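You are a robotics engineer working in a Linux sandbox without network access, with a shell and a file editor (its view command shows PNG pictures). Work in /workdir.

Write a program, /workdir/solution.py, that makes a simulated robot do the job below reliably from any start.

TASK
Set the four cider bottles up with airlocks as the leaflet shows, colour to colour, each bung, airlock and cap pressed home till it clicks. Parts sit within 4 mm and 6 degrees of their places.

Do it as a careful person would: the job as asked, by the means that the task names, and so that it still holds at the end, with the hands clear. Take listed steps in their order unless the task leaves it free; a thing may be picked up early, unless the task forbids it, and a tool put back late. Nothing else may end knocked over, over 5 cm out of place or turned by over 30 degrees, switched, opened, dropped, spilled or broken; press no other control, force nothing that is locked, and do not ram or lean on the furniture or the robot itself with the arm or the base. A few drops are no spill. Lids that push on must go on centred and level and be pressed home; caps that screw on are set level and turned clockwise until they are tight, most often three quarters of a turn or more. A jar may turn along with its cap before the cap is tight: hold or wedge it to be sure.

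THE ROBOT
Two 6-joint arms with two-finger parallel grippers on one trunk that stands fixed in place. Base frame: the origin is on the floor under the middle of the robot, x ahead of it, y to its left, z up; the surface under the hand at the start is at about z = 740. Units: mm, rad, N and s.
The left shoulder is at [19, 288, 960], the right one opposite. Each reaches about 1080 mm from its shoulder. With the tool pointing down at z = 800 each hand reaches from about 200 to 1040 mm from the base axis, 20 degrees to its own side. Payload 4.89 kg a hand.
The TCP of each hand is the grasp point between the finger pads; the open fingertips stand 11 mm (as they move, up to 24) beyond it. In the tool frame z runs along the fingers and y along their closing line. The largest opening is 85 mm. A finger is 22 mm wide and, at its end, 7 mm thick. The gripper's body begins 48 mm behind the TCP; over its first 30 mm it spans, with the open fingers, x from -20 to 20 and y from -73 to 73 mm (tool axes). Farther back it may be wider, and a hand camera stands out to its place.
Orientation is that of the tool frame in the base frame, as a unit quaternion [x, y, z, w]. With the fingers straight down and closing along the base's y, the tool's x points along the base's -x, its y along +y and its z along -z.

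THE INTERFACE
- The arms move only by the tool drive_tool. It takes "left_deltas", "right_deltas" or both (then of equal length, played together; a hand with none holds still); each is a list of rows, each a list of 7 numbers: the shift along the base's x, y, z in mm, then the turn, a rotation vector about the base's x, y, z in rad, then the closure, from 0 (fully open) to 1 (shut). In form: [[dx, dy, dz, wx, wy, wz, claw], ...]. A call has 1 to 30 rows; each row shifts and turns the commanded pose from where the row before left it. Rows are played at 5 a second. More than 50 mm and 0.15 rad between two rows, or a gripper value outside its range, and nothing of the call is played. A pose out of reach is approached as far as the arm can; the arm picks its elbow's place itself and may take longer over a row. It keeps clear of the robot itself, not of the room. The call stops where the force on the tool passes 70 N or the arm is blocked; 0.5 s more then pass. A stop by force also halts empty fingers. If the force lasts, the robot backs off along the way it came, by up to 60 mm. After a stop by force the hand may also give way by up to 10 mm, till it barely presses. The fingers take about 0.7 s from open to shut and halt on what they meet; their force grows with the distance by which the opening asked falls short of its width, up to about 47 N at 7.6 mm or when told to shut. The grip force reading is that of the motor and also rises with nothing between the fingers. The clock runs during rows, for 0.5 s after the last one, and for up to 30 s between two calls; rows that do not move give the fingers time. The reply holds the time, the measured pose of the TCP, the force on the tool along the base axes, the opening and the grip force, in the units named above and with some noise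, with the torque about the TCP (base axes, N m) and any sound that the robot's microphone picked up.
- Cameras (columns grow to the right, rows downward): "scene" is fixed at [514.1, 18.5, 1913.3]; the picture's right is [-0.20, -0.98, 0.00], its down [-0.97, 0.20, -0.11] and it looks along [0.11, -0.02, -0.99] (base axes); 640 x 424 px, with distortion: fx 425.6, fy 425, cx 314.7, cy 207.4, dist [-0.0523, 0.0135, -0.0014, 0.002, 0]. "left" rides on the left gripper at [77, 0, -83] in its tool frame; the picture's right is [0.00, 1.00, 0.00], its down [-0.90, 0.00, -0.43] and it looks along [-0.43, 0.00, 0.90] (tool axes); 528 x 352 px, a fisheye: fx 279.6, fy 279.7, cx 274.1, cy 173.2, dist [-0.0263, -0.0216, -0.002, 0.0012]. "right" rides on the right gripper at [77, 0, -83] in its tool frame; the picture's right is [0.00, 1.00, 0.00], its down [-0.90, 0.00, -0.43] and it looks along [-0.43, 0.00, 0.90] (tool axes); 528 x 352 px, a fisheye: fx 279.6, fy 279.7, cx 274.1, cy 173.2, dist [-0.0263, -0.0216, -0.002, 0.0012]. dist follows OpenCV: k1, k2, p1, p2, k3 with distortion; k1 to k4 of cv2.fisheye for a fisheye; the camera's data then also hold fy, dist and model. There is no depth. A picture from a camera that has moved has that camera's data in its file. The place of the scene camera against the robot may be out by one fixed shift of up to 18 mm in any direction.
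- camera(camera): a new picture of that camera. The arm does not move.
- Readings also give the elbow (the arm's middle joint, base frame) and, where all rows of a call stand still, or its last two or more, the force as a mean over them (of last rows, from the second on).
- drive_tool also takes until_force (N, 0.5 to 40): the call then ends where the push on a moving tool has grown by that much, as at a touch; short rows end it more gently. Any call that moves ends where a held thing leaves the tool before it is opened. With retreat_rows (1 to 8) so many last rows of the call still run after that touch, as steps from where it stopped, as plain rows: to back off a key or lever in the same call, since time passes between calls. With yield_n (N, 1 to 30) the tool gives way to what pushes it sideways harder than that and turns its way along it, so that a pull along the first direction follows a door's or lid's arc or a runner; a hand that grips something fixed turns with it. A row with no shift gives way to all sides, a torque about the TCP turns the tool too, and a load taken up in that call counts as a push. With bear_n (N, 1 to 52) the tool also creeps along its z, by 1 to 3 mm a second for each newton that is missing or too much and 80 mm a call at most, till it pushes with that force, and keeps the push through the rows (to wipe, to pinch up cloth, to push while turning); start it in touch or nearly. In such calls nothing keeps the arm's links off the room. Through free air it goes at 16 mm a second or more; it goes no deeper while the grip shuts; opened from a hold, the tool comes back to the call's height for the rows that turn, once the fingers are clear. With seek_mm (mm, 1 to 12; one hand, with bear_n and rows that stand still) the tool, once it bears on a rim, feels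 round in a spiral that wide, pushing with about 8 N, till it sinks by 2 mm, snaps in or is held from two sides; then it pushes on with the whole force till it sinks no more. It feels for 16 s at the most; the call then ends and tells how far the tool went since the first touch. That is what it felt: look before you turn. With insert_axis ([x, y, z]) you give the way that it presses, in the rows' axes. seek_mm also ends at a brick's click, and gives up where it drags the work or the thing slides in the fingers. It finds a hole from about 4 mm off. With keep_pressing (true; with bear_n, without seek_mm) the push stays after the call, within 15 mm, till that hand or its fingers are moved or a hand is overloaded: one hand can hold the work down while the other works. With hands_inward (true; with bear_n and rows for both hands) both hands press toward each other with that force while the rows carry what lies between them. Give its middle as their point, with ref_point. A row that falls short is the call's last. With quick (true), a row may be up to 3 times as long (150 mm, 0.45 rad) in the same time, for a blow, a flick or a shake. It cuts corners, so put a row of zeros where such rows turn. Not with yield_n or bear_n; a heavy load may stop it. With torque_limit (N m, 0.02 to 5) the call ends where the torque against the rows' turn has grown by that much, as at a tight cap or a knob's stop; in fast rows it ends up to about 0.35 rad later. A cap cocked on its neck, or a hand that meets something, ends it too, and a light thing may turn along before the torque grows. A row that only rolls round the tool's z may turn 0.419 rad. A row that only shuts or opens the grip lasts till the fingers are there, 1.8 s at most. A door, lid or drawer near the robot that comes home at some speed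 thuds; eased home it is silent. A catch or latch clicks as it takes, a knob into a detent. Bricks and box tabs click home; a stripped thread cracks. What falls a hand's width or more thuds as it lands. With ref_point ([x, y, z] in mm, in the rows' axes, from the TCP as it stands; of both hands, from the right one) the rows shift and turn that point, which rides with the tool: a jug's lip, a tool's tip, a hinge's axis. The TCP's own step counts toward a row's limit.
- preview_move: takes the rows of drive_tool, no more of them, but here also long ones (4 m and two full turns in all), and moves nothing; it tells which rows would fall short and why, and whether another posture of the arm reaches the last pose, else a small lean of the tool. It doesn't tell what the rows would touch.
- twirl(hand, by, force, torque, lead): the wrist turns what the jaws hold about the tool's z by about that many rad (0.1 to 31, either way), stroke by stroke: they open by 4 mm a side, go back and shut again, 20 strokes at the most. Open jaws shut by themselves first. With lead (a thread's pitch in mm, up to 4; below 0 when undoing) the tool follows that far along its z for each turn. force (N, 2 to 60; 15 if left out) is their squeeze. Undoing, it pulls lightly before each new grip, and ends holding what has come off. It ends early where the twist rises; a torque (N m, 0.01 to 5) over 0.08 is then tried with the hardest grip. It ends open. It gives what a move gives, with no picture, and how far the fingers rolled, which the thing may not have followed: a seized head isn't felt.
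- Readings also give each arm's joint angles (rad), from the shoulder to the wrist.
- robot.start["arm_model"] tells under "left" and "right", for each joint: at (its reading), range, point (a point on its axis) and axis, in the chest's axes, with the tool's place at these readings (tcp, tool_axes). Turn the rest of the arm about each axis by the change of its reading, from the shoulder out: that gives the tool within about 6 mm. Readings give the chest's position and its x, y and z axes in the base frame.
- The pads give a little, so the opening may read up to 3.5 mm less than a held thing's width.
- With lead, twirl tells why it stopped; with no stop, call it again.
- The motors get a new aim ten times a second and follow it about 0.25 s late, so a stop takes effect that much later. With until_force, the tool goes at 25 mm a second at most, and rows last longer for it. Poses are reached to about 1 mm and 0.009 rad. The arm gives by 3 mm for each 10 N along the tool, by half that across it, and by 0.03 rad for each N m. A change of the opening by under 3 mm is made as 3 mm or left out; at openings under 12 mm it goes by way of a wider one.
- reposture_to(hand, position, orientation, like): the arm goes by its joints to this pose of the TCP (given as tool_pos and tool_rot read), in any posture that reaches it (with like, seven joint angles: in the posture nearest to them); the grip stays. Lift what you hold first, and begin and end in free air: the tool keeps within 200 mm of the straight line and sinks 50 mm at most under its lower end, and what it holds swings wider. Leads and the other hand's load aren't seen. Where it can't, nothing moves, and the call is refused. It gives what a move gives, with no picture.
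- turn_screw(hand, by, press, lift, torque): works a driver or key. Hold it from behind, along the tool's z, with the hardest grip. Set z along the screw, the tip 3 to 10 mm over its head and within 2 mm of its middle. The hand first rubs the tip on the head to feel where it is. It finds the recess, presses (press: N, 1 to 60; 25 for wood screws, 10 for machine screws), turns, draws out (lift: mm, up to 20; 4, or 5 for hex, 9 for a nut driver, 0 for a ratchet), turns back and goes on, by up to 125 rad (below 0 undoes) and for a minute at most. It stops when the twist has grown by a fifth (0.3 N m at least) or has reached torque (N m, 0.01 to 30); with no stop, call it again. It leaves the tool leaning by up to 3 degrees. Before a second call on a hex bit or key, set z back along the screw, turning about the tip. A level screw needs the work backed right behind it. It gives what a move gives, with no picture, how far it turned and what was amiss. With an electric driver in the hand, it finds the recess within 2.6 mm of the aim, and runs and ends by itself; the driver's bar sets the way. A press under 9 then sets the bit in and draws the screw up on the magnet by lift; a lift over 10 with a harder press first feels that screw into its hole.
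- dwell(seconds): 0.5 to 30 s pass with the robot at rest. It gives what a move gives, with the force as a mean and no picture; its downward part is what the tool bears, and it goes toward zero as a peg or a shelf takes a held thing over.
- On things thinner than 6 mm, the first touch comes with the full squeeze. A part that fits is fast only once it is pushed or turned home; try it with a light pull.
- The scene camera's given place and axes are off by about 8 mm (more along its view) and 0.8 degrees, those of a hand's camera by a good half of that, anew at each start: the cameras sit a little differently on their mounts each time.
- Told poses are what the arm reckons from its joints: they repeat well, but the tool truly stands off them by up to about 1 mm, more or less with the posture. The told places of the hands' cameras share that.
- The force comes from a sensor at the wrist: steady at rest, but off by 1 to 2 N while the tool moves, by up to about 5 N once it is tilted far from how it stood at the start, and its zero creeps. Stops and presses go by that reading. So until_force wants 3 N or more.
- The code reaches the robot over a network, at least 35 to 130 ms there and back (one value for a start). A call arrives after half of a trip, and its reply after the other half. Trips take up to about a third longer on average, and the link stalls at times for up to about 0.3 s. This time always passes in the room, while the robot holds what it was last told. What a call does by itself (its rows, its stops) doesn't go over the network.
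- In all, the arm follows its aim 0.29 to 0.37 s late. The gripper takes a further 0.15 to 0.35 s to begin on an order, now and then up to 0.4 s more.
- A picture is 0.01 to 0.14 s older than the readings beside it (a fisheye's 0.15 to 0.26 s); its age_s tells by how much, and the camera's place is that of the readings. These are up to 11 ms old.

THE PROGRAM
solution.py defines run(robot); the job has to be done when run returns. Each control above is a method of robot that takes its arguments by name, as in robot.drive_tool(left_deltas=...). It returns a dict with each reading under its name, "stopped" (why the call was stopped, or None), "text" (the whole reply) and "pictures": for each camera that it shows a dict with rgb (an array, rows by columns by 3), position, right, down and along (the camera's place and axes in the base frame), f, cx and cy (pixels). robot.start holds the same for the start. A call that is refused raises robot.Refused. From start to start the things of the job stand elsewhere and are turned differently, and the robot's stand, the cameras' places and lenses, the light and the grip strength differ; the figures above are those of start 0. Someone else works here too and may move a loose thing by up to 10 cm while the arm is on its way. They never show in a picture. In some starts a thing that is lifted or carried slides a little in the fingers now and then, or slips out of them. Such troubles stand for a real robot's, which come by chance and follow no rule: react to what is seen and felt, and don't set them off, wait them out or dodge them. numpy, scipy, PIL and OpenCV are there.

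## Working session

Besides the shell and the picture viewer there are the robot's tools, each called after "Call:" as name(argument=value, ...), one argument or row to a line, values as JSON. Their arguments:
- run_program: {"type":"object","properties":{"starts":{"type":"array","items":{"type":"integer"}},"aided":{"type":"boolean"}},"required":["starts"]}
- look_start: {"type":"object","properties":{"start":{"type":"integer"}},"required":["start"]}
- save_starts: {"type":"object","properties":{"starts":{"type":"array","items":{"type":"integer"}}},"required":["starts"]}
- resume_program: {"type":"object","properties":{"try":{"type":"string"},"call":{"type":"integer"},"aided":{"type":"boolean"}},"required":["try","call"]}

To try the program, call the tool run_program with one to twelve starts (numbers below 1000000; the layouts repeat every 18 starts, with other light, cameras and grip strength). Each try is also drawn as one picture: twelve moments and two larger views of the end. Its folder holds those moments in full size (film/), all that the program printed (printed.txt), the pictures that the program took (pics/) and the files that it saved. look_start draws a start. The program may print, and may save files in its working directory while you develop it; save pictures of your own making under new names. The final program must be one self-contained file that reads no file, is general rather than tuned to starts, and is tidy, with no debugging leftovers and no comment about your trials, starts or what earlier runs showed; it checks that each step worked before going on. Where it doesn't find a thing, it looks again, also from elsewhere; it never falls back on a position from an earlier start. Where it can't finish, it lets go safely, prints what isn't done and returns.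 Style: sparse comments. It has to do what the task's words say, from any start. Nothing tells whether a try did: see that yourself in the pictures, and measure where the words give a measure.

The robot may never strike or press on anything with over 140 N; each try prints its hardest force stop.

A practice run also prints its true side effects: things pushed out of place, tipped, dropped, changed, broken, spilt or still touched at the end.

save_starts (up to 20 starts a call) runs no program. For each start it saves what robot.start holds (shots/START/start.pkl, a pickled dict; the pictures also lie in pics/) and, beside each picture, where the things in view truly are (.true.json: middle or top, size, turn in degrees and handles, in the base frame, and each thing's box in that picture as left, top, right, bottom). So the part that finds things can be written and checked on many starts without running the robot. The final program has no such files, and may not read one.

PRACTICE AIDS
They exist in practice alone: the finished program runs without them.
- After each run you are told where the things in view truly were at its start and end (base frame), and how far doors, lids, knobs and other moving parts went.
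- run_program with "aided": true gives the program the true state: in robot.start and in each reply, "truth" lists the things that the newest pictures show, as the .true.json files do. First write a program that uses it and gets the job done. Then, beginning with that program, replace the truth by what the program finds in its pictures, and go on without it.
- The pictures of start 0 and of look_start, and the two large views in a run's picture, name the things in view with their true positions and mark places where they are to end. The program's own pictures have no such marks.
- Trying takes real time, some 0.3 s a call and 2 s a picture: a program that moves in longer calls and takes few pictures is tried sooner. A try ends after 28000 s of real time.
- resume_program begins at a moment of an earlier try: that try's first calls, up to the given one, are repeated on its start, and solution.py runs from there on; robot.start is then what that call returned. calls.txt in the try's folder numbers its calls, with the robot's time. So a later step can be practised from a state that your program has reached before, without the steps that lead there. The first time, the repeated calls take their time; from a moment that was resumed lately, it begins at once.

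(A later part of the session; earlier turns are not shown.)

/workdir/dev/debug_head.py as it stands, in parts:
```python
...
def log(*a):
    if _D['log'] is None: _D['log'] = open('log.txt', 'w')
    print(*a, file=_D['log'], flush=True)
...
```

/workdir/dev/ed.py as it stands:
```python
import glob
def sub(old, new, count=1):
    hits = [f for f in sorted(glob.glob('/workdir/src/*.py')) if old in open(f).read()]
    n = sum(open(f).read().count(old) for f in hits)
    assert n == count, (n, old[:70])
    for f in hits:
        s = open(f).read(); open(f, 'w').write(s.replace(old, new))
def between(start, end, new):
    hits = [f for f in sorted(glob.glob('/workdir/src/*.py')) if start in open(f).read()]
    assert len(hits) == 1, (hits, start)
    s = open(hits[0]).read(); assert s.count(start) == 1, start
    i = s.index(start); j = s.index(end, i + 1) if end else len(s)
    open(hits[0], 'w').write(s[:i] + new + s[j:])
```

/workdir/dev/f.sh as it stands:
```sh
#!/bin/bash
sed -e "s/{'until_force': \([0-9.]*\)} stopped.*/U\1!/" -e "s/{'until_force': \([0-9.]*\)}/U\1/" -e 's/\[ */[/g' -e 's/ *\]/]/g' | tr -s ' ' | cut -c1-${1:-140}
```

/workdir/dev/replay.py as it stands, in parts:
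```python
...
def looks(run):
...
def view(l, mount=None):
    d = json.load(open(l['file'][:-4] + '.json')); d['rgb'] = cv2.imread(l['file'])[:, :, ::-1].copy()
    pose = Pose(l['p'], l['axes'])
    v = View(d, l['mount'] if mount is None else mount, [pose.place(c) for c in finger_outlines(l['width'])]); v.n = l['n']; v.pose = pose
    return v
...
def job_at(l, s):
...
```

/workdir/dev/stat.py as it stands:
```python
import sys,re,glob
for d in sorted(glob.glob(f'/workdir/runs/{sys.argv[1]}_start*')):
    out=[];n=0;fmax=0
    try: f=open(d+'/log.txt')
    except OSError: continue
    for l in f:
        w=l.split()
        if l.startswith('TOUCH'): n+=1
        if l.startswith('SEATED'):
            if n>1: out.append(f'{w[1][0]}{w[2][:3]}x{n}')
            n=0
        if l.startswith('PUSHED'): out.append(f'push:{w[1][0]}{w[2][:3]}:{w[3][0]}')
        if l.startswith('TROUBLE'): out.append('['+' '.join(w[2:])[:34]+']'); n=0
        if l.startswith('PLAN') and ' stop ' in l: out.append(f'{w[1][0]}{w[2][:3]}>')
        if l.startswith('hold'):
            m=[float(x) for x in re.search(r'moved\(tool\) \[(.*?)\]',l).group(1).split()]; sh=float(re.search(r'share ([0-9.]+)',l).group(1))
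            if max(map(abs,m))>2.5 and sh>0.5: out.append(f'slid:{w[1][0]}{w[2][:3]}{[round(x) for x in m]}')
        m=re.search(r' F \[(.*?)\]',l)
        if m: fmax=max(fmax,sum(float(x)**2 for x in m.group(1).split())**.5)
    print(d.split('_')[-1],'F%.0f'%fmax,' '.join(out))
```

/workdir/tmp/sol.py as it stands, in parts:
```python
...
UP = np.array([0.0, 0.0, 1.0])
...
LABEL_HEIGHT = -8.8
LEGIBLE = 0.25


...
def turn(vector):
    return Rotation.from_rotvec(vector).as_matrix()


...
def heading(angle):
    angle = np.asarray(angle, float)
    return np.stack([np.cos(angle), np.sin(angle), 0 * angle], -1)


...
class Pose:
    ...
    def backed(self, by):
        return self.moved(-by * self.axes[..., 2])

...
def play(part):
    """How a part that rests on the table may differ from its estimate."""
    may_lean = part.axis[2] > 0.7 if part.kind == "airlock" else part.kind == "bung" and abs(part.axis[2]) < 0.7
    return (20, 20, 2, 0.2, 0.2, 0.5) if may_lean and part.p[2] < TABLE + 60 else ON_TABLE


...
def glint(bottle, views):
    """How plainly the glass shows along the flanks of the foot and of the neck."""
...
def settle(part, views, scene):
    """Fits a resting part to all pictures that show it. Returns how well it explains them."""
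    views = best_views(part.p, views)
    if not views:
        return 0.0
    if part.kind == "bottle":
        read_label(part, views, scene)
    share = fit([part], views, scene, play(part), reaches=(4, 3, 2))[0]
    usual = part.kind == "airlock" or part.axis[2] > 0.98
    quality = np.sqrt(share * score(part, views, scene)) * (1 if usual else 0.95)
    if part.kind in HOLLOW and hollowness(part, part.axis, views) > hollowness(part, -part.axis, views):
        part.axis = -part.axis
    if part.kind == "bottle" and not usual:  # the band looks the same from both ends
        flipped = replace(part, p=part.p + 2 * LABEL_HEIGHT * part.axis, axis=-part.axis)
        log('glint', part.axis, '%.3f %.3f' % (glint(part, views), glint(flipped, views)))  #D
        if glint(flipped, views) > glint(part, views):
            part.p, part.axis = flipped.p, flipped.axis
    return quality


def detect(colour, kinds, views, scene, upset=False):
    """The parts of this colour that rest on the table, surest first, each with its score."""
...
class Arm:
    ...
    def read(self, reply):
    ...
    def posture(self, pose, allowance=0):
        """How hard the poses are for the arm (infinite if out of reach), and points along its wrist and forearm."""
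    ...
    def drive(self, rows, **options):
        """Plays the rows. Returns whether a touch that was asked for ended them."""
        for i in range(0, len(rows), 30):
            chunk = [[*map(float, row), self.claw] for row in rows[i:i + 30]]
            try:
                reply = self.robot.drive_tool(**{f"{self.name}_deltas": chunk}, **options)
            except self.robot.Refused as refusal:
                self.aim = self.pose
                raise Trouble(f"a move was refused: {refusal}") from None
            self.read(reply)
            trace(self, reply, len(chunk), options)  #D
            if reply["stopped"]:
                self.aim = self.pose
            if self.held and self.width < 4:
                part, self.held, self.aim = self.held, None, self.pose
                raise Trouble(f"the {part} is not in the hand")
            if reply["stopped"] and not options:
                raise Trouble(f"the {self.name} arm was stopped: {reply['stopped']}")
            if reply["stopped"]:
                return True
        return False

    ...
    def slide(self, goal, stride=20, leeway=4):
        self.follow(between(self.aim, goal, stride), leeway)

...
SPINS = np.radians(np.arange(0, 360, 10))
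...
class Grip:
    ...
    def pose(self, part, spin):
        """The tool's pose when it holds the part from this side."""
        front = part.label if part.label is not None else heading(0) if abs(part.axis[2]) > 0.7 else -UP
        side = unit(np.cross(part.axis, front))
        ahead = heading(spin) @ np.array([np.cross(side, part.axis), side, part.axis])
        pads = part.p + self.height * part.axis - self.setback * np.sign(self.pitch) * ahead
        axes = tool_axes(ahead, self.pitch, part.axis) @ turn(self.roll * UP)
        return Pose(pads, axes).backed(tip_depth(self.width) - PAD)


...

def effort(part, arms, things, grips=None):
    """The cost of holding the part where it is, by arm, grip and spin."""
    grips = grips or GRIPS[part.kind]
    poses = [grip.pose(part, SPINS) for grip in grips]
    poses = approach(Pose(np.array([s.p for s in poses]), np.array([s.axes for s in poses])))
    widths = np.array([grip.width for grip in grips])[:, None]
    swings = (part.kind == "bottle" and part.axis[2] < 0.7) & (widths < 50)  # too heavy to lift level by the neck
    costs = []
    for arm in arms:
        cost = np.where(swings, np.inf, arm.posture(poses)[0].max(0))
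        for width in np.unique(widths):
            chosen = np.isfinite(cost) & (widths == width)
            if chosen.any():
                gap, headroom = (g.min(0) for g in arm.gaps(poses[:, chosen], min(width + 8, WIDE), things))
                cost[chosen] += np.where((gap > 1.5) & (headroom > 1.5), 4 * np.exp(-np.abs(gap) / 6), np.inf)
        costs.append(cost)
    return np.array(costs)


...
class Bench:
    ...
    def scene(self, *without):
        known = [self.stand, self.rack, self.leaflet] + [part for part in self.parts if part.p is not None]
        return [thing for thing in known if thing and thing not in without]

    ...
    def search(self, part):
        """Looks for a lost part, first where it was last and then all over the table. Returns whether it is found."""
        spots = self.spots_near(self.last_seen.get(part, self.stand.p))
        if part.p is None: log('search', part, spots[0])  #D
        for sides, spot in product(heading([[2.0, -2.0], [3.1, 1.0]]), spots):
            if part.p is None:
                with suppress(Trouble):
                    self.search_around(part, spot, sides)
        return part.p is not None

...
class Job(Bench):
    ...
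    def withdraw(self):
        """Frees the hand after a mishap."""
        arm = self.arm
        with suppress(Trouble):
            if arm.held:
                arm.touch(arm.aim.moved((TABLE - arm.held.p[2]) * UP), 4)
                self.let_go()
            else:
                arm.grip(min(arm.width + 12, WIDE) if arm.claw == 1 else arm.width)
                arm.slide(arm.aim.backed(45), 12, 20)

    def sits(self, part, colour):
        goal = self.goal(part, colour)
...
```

```bash
cd /workdir; python dev/stat.py 022; grep -h -B3 SUPPRESSED runs/022*/log.txt | dev/f.sh 120 | head -30; grep -h "^glint" runs/022*/log.txt | awk '{a=$(NF-1);b=$NF; r=(a>b)?a/(b+1e-4):b/(a+1e-4); printf "%.1f\n", r}' | sort -n | uniq -c | head -8;  sed -n '/TUMBLE yellow/,/TUMBLE blue/p' runs/022_start524916/log.txt | grep -v "^   \.[0-9]* t" | dev/f.sh 120 | head -24; grep "yellow bottle" runs/022_start960661/log.txt | dev/f.sh 140
```

```text
start149645 F7 [red bottle tumbled] rbotx6 [green bottle tumbled] gbot> [yellow bottle tumbled] ybot> [blue bottle tumbled] bbotx14
start156176 F41 [red bottle tumbled] rbotx5 [green bottle tumbled] gbotx4 [yellow bottle tumbled] ybotx2 [blue bottle tumbled] [blue bottle is not in the hand] bbotx2
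start245817 F7 [red bottle tumbled] rbot> slid:rbot[3, 1, 0] [red bottle is no longer there] rbotx17 [green bottle tumbled] gbot> [yellow bottle tumbled] ybotx8 [blue bottle tumbled] bbot>
start524916 F7 [red bottle tumbled] slid:rbot[6, 1, 8] rbotx6 [green bottle tumbled] gbot> [yellow bottle tumbled] [blue bottle tumbled] [blue bottle is not in the hand] bbot>
start960661 F8 [red bottle tumbled] [yellow bottle is no longer there] [blue bottle tumbled] bbotx12
 .384 t626 l n5 [682.8 360.9 853.2] e [-0.3 3. -14.3] 0.003 F [-0.1 -0.7 -1.1] T [0.19 -0.02 -0.08] w 11.9 
search blue bottle [649.76 374.98 740.]
 .385 t629 l n10 [607. 496.5 925.4] e [0.3 3. -14.6] 0.004 F [0.4 0.4 1.] T [-0.02 0.09 -0.02] w 11.9 
SUPPRESSED the left arm fell short
      3 1.0
      7 1.1
     12 1.2
      8 1.3
      6 1.4
      3 1.5
      3 1.6
      1 1.7
TUMBLE yellow bottle 42 [902.38 245.3 818.] [-0.34 -0.58 0.74]
 .250 look left
sight yellow bottle [901.8 245.43 805.] moved [-0.58 0.13 0.] [0. -0. 1.] share 0.89/63 overlap 0.57/320
 .253 look left
sight yellow bottle [901.65 245.59 805.] moved [-0.15 0.17 0.] [0. -0. 1.] share 0.88/103 overlap 0.62/587
TROUBLE xx yellow bottle tumbled
search yellow bottle [902.65 244.78 740.]
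 .267 look left
 .271 look left
glint [-0.63 -0.77 0.] 0.012 0.012
 .275 look left
 .279 look left
glint [-0.64 -0.76 -0.] 0.017 0.013
 .283 look left
 .287 look left
glint [0.57 -0.82 0.] 0.011 0.013
 .291 look left
 .295 look left
 .299 look left
 .303 look left
 .307 look left
 .311 look left
glint [-0.99 0.14 0.] 0.015 0.014
glint [-0.35 -0.94 0.] 0.023 0.014
found yellow bottle [944.45 259.08 805.] [-0. -0. 1.] 0.85 True
TUMBLE yellow bottle 42 [944.45 259.08 818.] [-0.43 0.51 0.74]
sight yellow bottle [944.45 259.08 805.] moved [0. 0. 0.] [-0. -0. 1.] share 0.00/88 overlap 0.00/747
TROUBLE the yellow bottle is no longer there
search yellow bottle [944.45 259.08 740.]
found yellow bottle [994.65 280.01 805.] [-0. 0. 1.] 0.95 True
found yellow bottle [908.81 -3.15 773.2] [0.95 0.3 -0.] 0.40 False
PLAN yellow bottle [995. 280. 805.] left h58 w33 [30. 240. 240.] [847. -13. 817.] home 2.0
sight yellow bottle [994.61 280.1 805.] moved [-0.03 0.09 -0.] [-0. 0. 1.] share 0.99/85 overlap 0.92/2248
sight yellow bottle [994.66 280.18 805.] moved [0.05 0.08 -0.] [-0. -0. 1.] share 0.98/119 overlap 0.93/3992
hold yellow bottle moved(tool) [2.39 0.03 0.52] axis [0. 0. 1.] [0.01 0.02 1.] share 0.96 first 0.96 w 33.8
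hold yellow bottle moved(tool) [-0.05 0.09 0.06] axis [-0. 0. 1.] [-0. 0. 1.] share 0.92 first 0.92 w 33.8
TOUCH yellow bottle True rel [0.01 0.14 1.89]
SEATED yellow bottle rel [0.01 0.14 1.89] False
sight yellow bottle [847.6 -12.02 817.] moved [0.76 0.62 -0.] [0. 0. 1.] share 0.93/86 overlap 0.82/1859
sight yellow bottle [847.29 -12.45 817.] moved [-0.31 -0.43 0.] [0. 0. 1.] share 0.91/74 overlap 0.84/1507
label yellow bottle 18.8 2.62 -> 20.0 0.05
```

```bash
cd /workdir && grep -B9 SUPPRESSED runs/022_start156176/log.txt | dev/f.sh 220; python - <<'E'
import glob,re,numpy as np
from collections import defaultdict
R=defaultdict(list)
for f in sorted(glob.glob('runs/0[12][024579]_start*/log.txt')):
    plan=None
    for l in open(f):
        w=l.split()
        if l.startswith(('PLAN','TROUBLE')): plan=None
        if l.startswith('PLAN') and w[2]=='bottle' and ' w33 ' in l: plan=[float(x) for x in re.findall(r'\[(.*?)\]',l)[1].split()]
        if l.startswith('hold'): wd=float(w[-1])
        if l.startswith('label') and len(w)==8 and plan:
            a,c,b,d=float(w[3]),float(w[4]),float(w[6]),float(w[7]); e=(b-a+180)%360-180
            if d>0.7 and c>0.6: R[round((plan[1]+11.25)%22.5-11.25,1)].append((wd,e,plan[0]))
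            plan=None
for k in sorted(R):
    r=np.array(R[k]); print(k,len(r),'w %.2f'%r[:,0].mean(),'err mean %.1f sd %.1f'%(r[:,1].mean(),r[:,1].std()),[(float(a),round(float(e),1)) for a,e,_ in r if abs(e)>2])
E
```

```text
 .379 t616 l n1 [663.8 371.4 783.9] e [-0.3 0. -0.5] 0.003 F [-1.6 -0.4 0.] T [0.09 -0.06 -0.09] w 64.9 
 .380 t618 l n5 [664.3 371.6 814.2] e [0.2 0.2 -0.2] 0.007 F [0.6 -0.8 -5.6] T [0.16 -0.02 -0.07] w 64.9 
 .381 t620 l n4 [663.8 371.5 874.6] e [-0.3 0.1 0.3] 0.005 F [-0.3 -0.6 -0.6] T [0.16 -0.08 -0.07] w 54.1 stopped in row 4 (left hand): the held thing left the tool; the commanded pose is now the measured one 
 .382 t622 l n3 [663.1 368.5 828.6] e [-0.4 -2.9 14.3] 0.004 F [-9.9 -5.5 39.3] T [0.19 0.28 0.04] w 0.0 
TROUBLE the blue bottle is not in the hand
 .383 t624 l n1 [663.8 368.7 830.3] e [0.7 0.2 1.7] 0.007 F [-1.4 -0.9 2.6] T [0.27 0.01 -0.09] w 11.9 
 .384 t626 l n5 [682.8 360.9 853.2] e [-0.3 3. -14.3] 0.003 F [-0.1 -0.7 -1.1] T [0.19 -0.02 -0.08] w 11.9 
search blue bottle [649.76 374.98 740.]
 .385 t629 l n10 [607. 496.5 925.4] e [0.3 3. -14.6] 0.004 F [0.4 0.4 1.] T [-0.02 0.09 -0.02] w 11.9 
SUPPRESSED the left arm fell short
-10.0 36 w 33.29 err mean 0.6 sd 1.2 [(33.3, 3.2), (32.7, 4.5), (32.9, 3.8), (33.3, 3.2)]
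-7.5 6 w 33.97 err mean 1.3 sd 1.4 [(34.1, 2.8), (34.0, 3.1)]
-5.0 7 w 33.41 err mean -0.4 sd 0.6 []
-2.5 6 w 33.25 err mean 0.4 sd 0.3 []
0.0 30 w 33.99 err mean -0.4 sd 1.2 [(34.1, -4.2), (34.0, -4.6)]
2.5 12 w 33.43 err mean -0.0 sd 0.7 []
5.0 9 w 33.31 err mean 0.4 sd 0.5 []
7.5 3 w 33.97 err mean 0.3 sd 0.3 []
10.0 11 w 33.25 err mean -0.4 sd 1.5 [(32.6, -5.1)]
```

```bash
cd /workdir/dev && python - <<'E'
from ed import *
sub('''            if reply["stopped"]:
                self.aim = self.pose
''','''            if self.held and "left the tool" in str(reply["stopped"]):
                self.read(self.robot.dwell(seconds=1.5))
            if reply["stopped"]:
                self.aim = self.pose
''')
sub('''                arm.slide(arm.aim.backed(45), 12, 20)
''','''                arm.slide(arm.aim.backed(45), 12, 20)
        arm.aim = arm.pose
''')
sub('''        for sides, spot in product(heading([[2.0, -2.0], [3.1, 1.0]]), spots):
''','''        pairs = heading([[2.0, -2.0], [3.1, 1.0], [-2.6, -1.0]])
        for sides, spot in [*product(pairs, spots[:1]), *product(pairs[:2], spots[1:])]:
''')
sub('''    swings = (part.kind == "bottle" and part.axis[2] < 0.7) & (widths < 50)  # too heavy to lift level by the neck
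    costs = []
    for arm in arms:
        cost = np.where(swings, np.inf, arm.posture(poses)[0].max(0))
''','''    costs = []
    for arm in arms:
        cost = arm.posture(poses)[0].max(0) + (unsteadiness(part, widths < 50) if part.kind == "bottle" else 0)
''')
sub('''def effort(part,''','''def unsteadiness(bottle, by_neck):
    """A lying bottle swings if lifted by its neck, and a neck twists unless it is held on two of its twelve flats."""
    neck = 1.5 * (np.cos(12 * SPINS) < 0.9) if bottle.axis[2] > 0.7 else np.inf
    return np.where(by_neck, neck, np.inf if bottle.home else 0)


def effort(part,''')
sub('''        front = part.label if part.label is not None else heading(0) if abs(part.axis[2]) > 0.7 else -UP
''','''        front = heading(0) if abs(part.axis[2]) > 0.7 else -UP
        if part.label is not None:
            front = turn(FIRST_FLAT * part.axis) @ part.label
''')
sub('''LEGIBLE = 0.25
''','''FIRST_FLAT = np.radians(15)  # from a bottle's label to the nearest flat of its neck
LEGIBLE = 0.25
''')
sub('''    may_lean = part.axis[2] > 0.7 if part.kind == "airlock" else part.kind == "bung" and abs(part.axis[2]) < 0.7
''','''    may_lean = part.kind in (["airlock"] if part.axis[2] > 0.7 else ["bung", "bottle"] if part.axis[2] > -0.7 else [])
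''')
E
cat > t_b3.py <<'E'
from replay import *
import re
for d in sorted(glob.glob('/workdir/runs/022_start*')):
    run=os.path.basename(d); s=int(run.split('start')[1]); L=looks(run); ns=None
    for l in open(d+'/log.txt'):
        w=l.split()
        if l.startswith('search') and w[2]=='bottle': ns=[]; c=w[1]
        if ' look ' in l and ns is not None:
            ns.append(int(w[0][1:]))
            if len(ns)==4:
                j=job_at(L[ns[0]],s); V=[view(L[n]) for n in ns]; sol.log=lambda *a:None
                r=detect(c,['bottle'],V,j.scene(),True)[:1]
                for f,q in r:
                    fl=replace(f,p=f.p-17.6*f.axis,axis=-f.axis)
                    print(s,c,ns[0],f.p,f.axis,'%.2f'%q,'%.3f %.3f'%(glint(f,V),glint(fl,V)))
                if not r: print(s,c,ns,'none')
                ns=None
E
python t_b3.py; python replay.py 022_start524916 1 267 271
```

```text
149645 red 108 [878.45 442.67 773.41] [-1.    0.09  0.01] 0.87 0.035 0.010
149645 green 183 [661.03 313.64 770.83] [ 0.25 -0.97 -0.04] 0.91 0.030 0.020
149645 yellow 284 [869.21 235.63 772.93] [ 0.18 -0.98 -0.02] 0.88 0.032 0.013
149645 blue 387 [663.21 211.09 772.33] [ 0.3  -0.96 -0.01] 0.84 0.032 0.016
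156176 red 108 [628.17 159.75 772.15] [-0.44 -0.9  -0.03] 0.86 0.035 0.015
156176 green 185 [665.28 487.78 772.  ] [ 0.26  0.96 -0.02] 0.87 0.031 0.012
156176 yellow 295 [769.75 260.12 773.22] [-0.91  0.42  0.  ] 0.84 0.034 0.012
156176 blue 358 [650.24 377.63 772.03] [ 0.91 -0.42 -0.03] 0.87 0.030 0.011
156176 blue 390 [682.4  375.83 772.07] [ 0.87 -0.49 -0.03] 0.87 0.031 0.012
245817 red 108 [963.65 484.22 770.19] [ 0.97  0.23 -0.04] 0.83 0.033 0.014
245817 red 152 [565.53 139.36 771.48] [ 1.    0.01 -0.03] 0.84 0.034 0.012
245817 green 258 [617.68 488.59 771.01] [ 0.94  0.35 -0.04] 0.84 0.035 0.017
245817 yellow 355 [886.75 389.9  771.95] [-0.87  0.5   0.02] 0.87 0.033 0.015
245817 blue 436 [906.63 268.32 770.93] [-0.29 -0.96 -0.03] 0.90 0.036 0.016
524916 red 108 [705.22 300.49 772.37] [0.22 0.98 0.  ] 0.84 0.030 0.018
524916 green 179 [705.56 529.4  772.23] [-0.66 -0.75 -0.  ] 0.84 0.032 0.012
524916 yellow [267, 271, 275, 279] none
524916 blue 529 [663.62  51.53 771.59] [ 0.47 -0.88 -0.02] 0.86 0.034 0.013
524916 blue 573 [ 644.36 -141.33  771.81] [ 0.86 -0.52 -0.03] 0.86 0.036 0.020
524916 yellow 661 [848.7  226.34 780.96] [-0.54 -0.83  0.15] 0.64 0.026 0.014
960661 red 186 [815.44 412.27 805.  ] [-0. -0.  1.] 0.94 0.029 0.012
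960661 yellow 344 [994.65 280.01 805.  ] [-0.  0.  1.] 0.95 0.026 0.010
960661 blue 411 [822.63 278.17 771.62] [ 0.44  0.9  -0.01] 0.85 0.028 0.018
```

View /workdir/tmp/a.png

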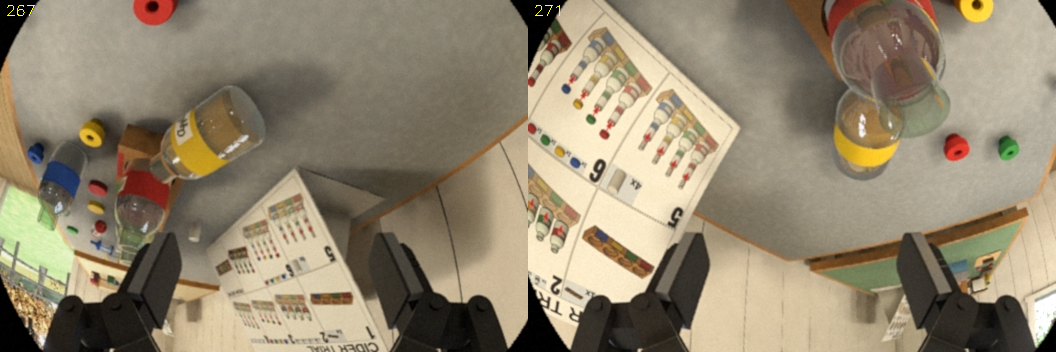

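```bash
cd /workdir; wc -l src/*.py; cat dev/build.py
```

```text
  208 src/10_shapes.py
   88 src/15_hand.py
  146 src/20_view.py
  328 src/30_find.py
  158 src/40_arm.py
  163 src/50_plan.py
  172 src/60_job.py
  331 src/70_work.py
 1594 total
import sys, glob, re
mode = sys.argv[1]
files = sorted(glob.glob('/workdir/src/*.py'))
src = ''.join(open(f).read() for f in files)
if mode == 'final':
    src = ''.join(l for l in src.splitlines(True) if not l.rstrip().endswith('#D')).rstrip() + '\n'
else:
    src += '\n\n' + open('/workdir/dev/debug_head.py').read()
    for f in sys.argv[2:]: src += open(f).read()
open('/workdir/solution.py', 'w').write(src)
compile(src, 'solution.py', 'exec'); print(len(src.splitlines()), 'lines')
```

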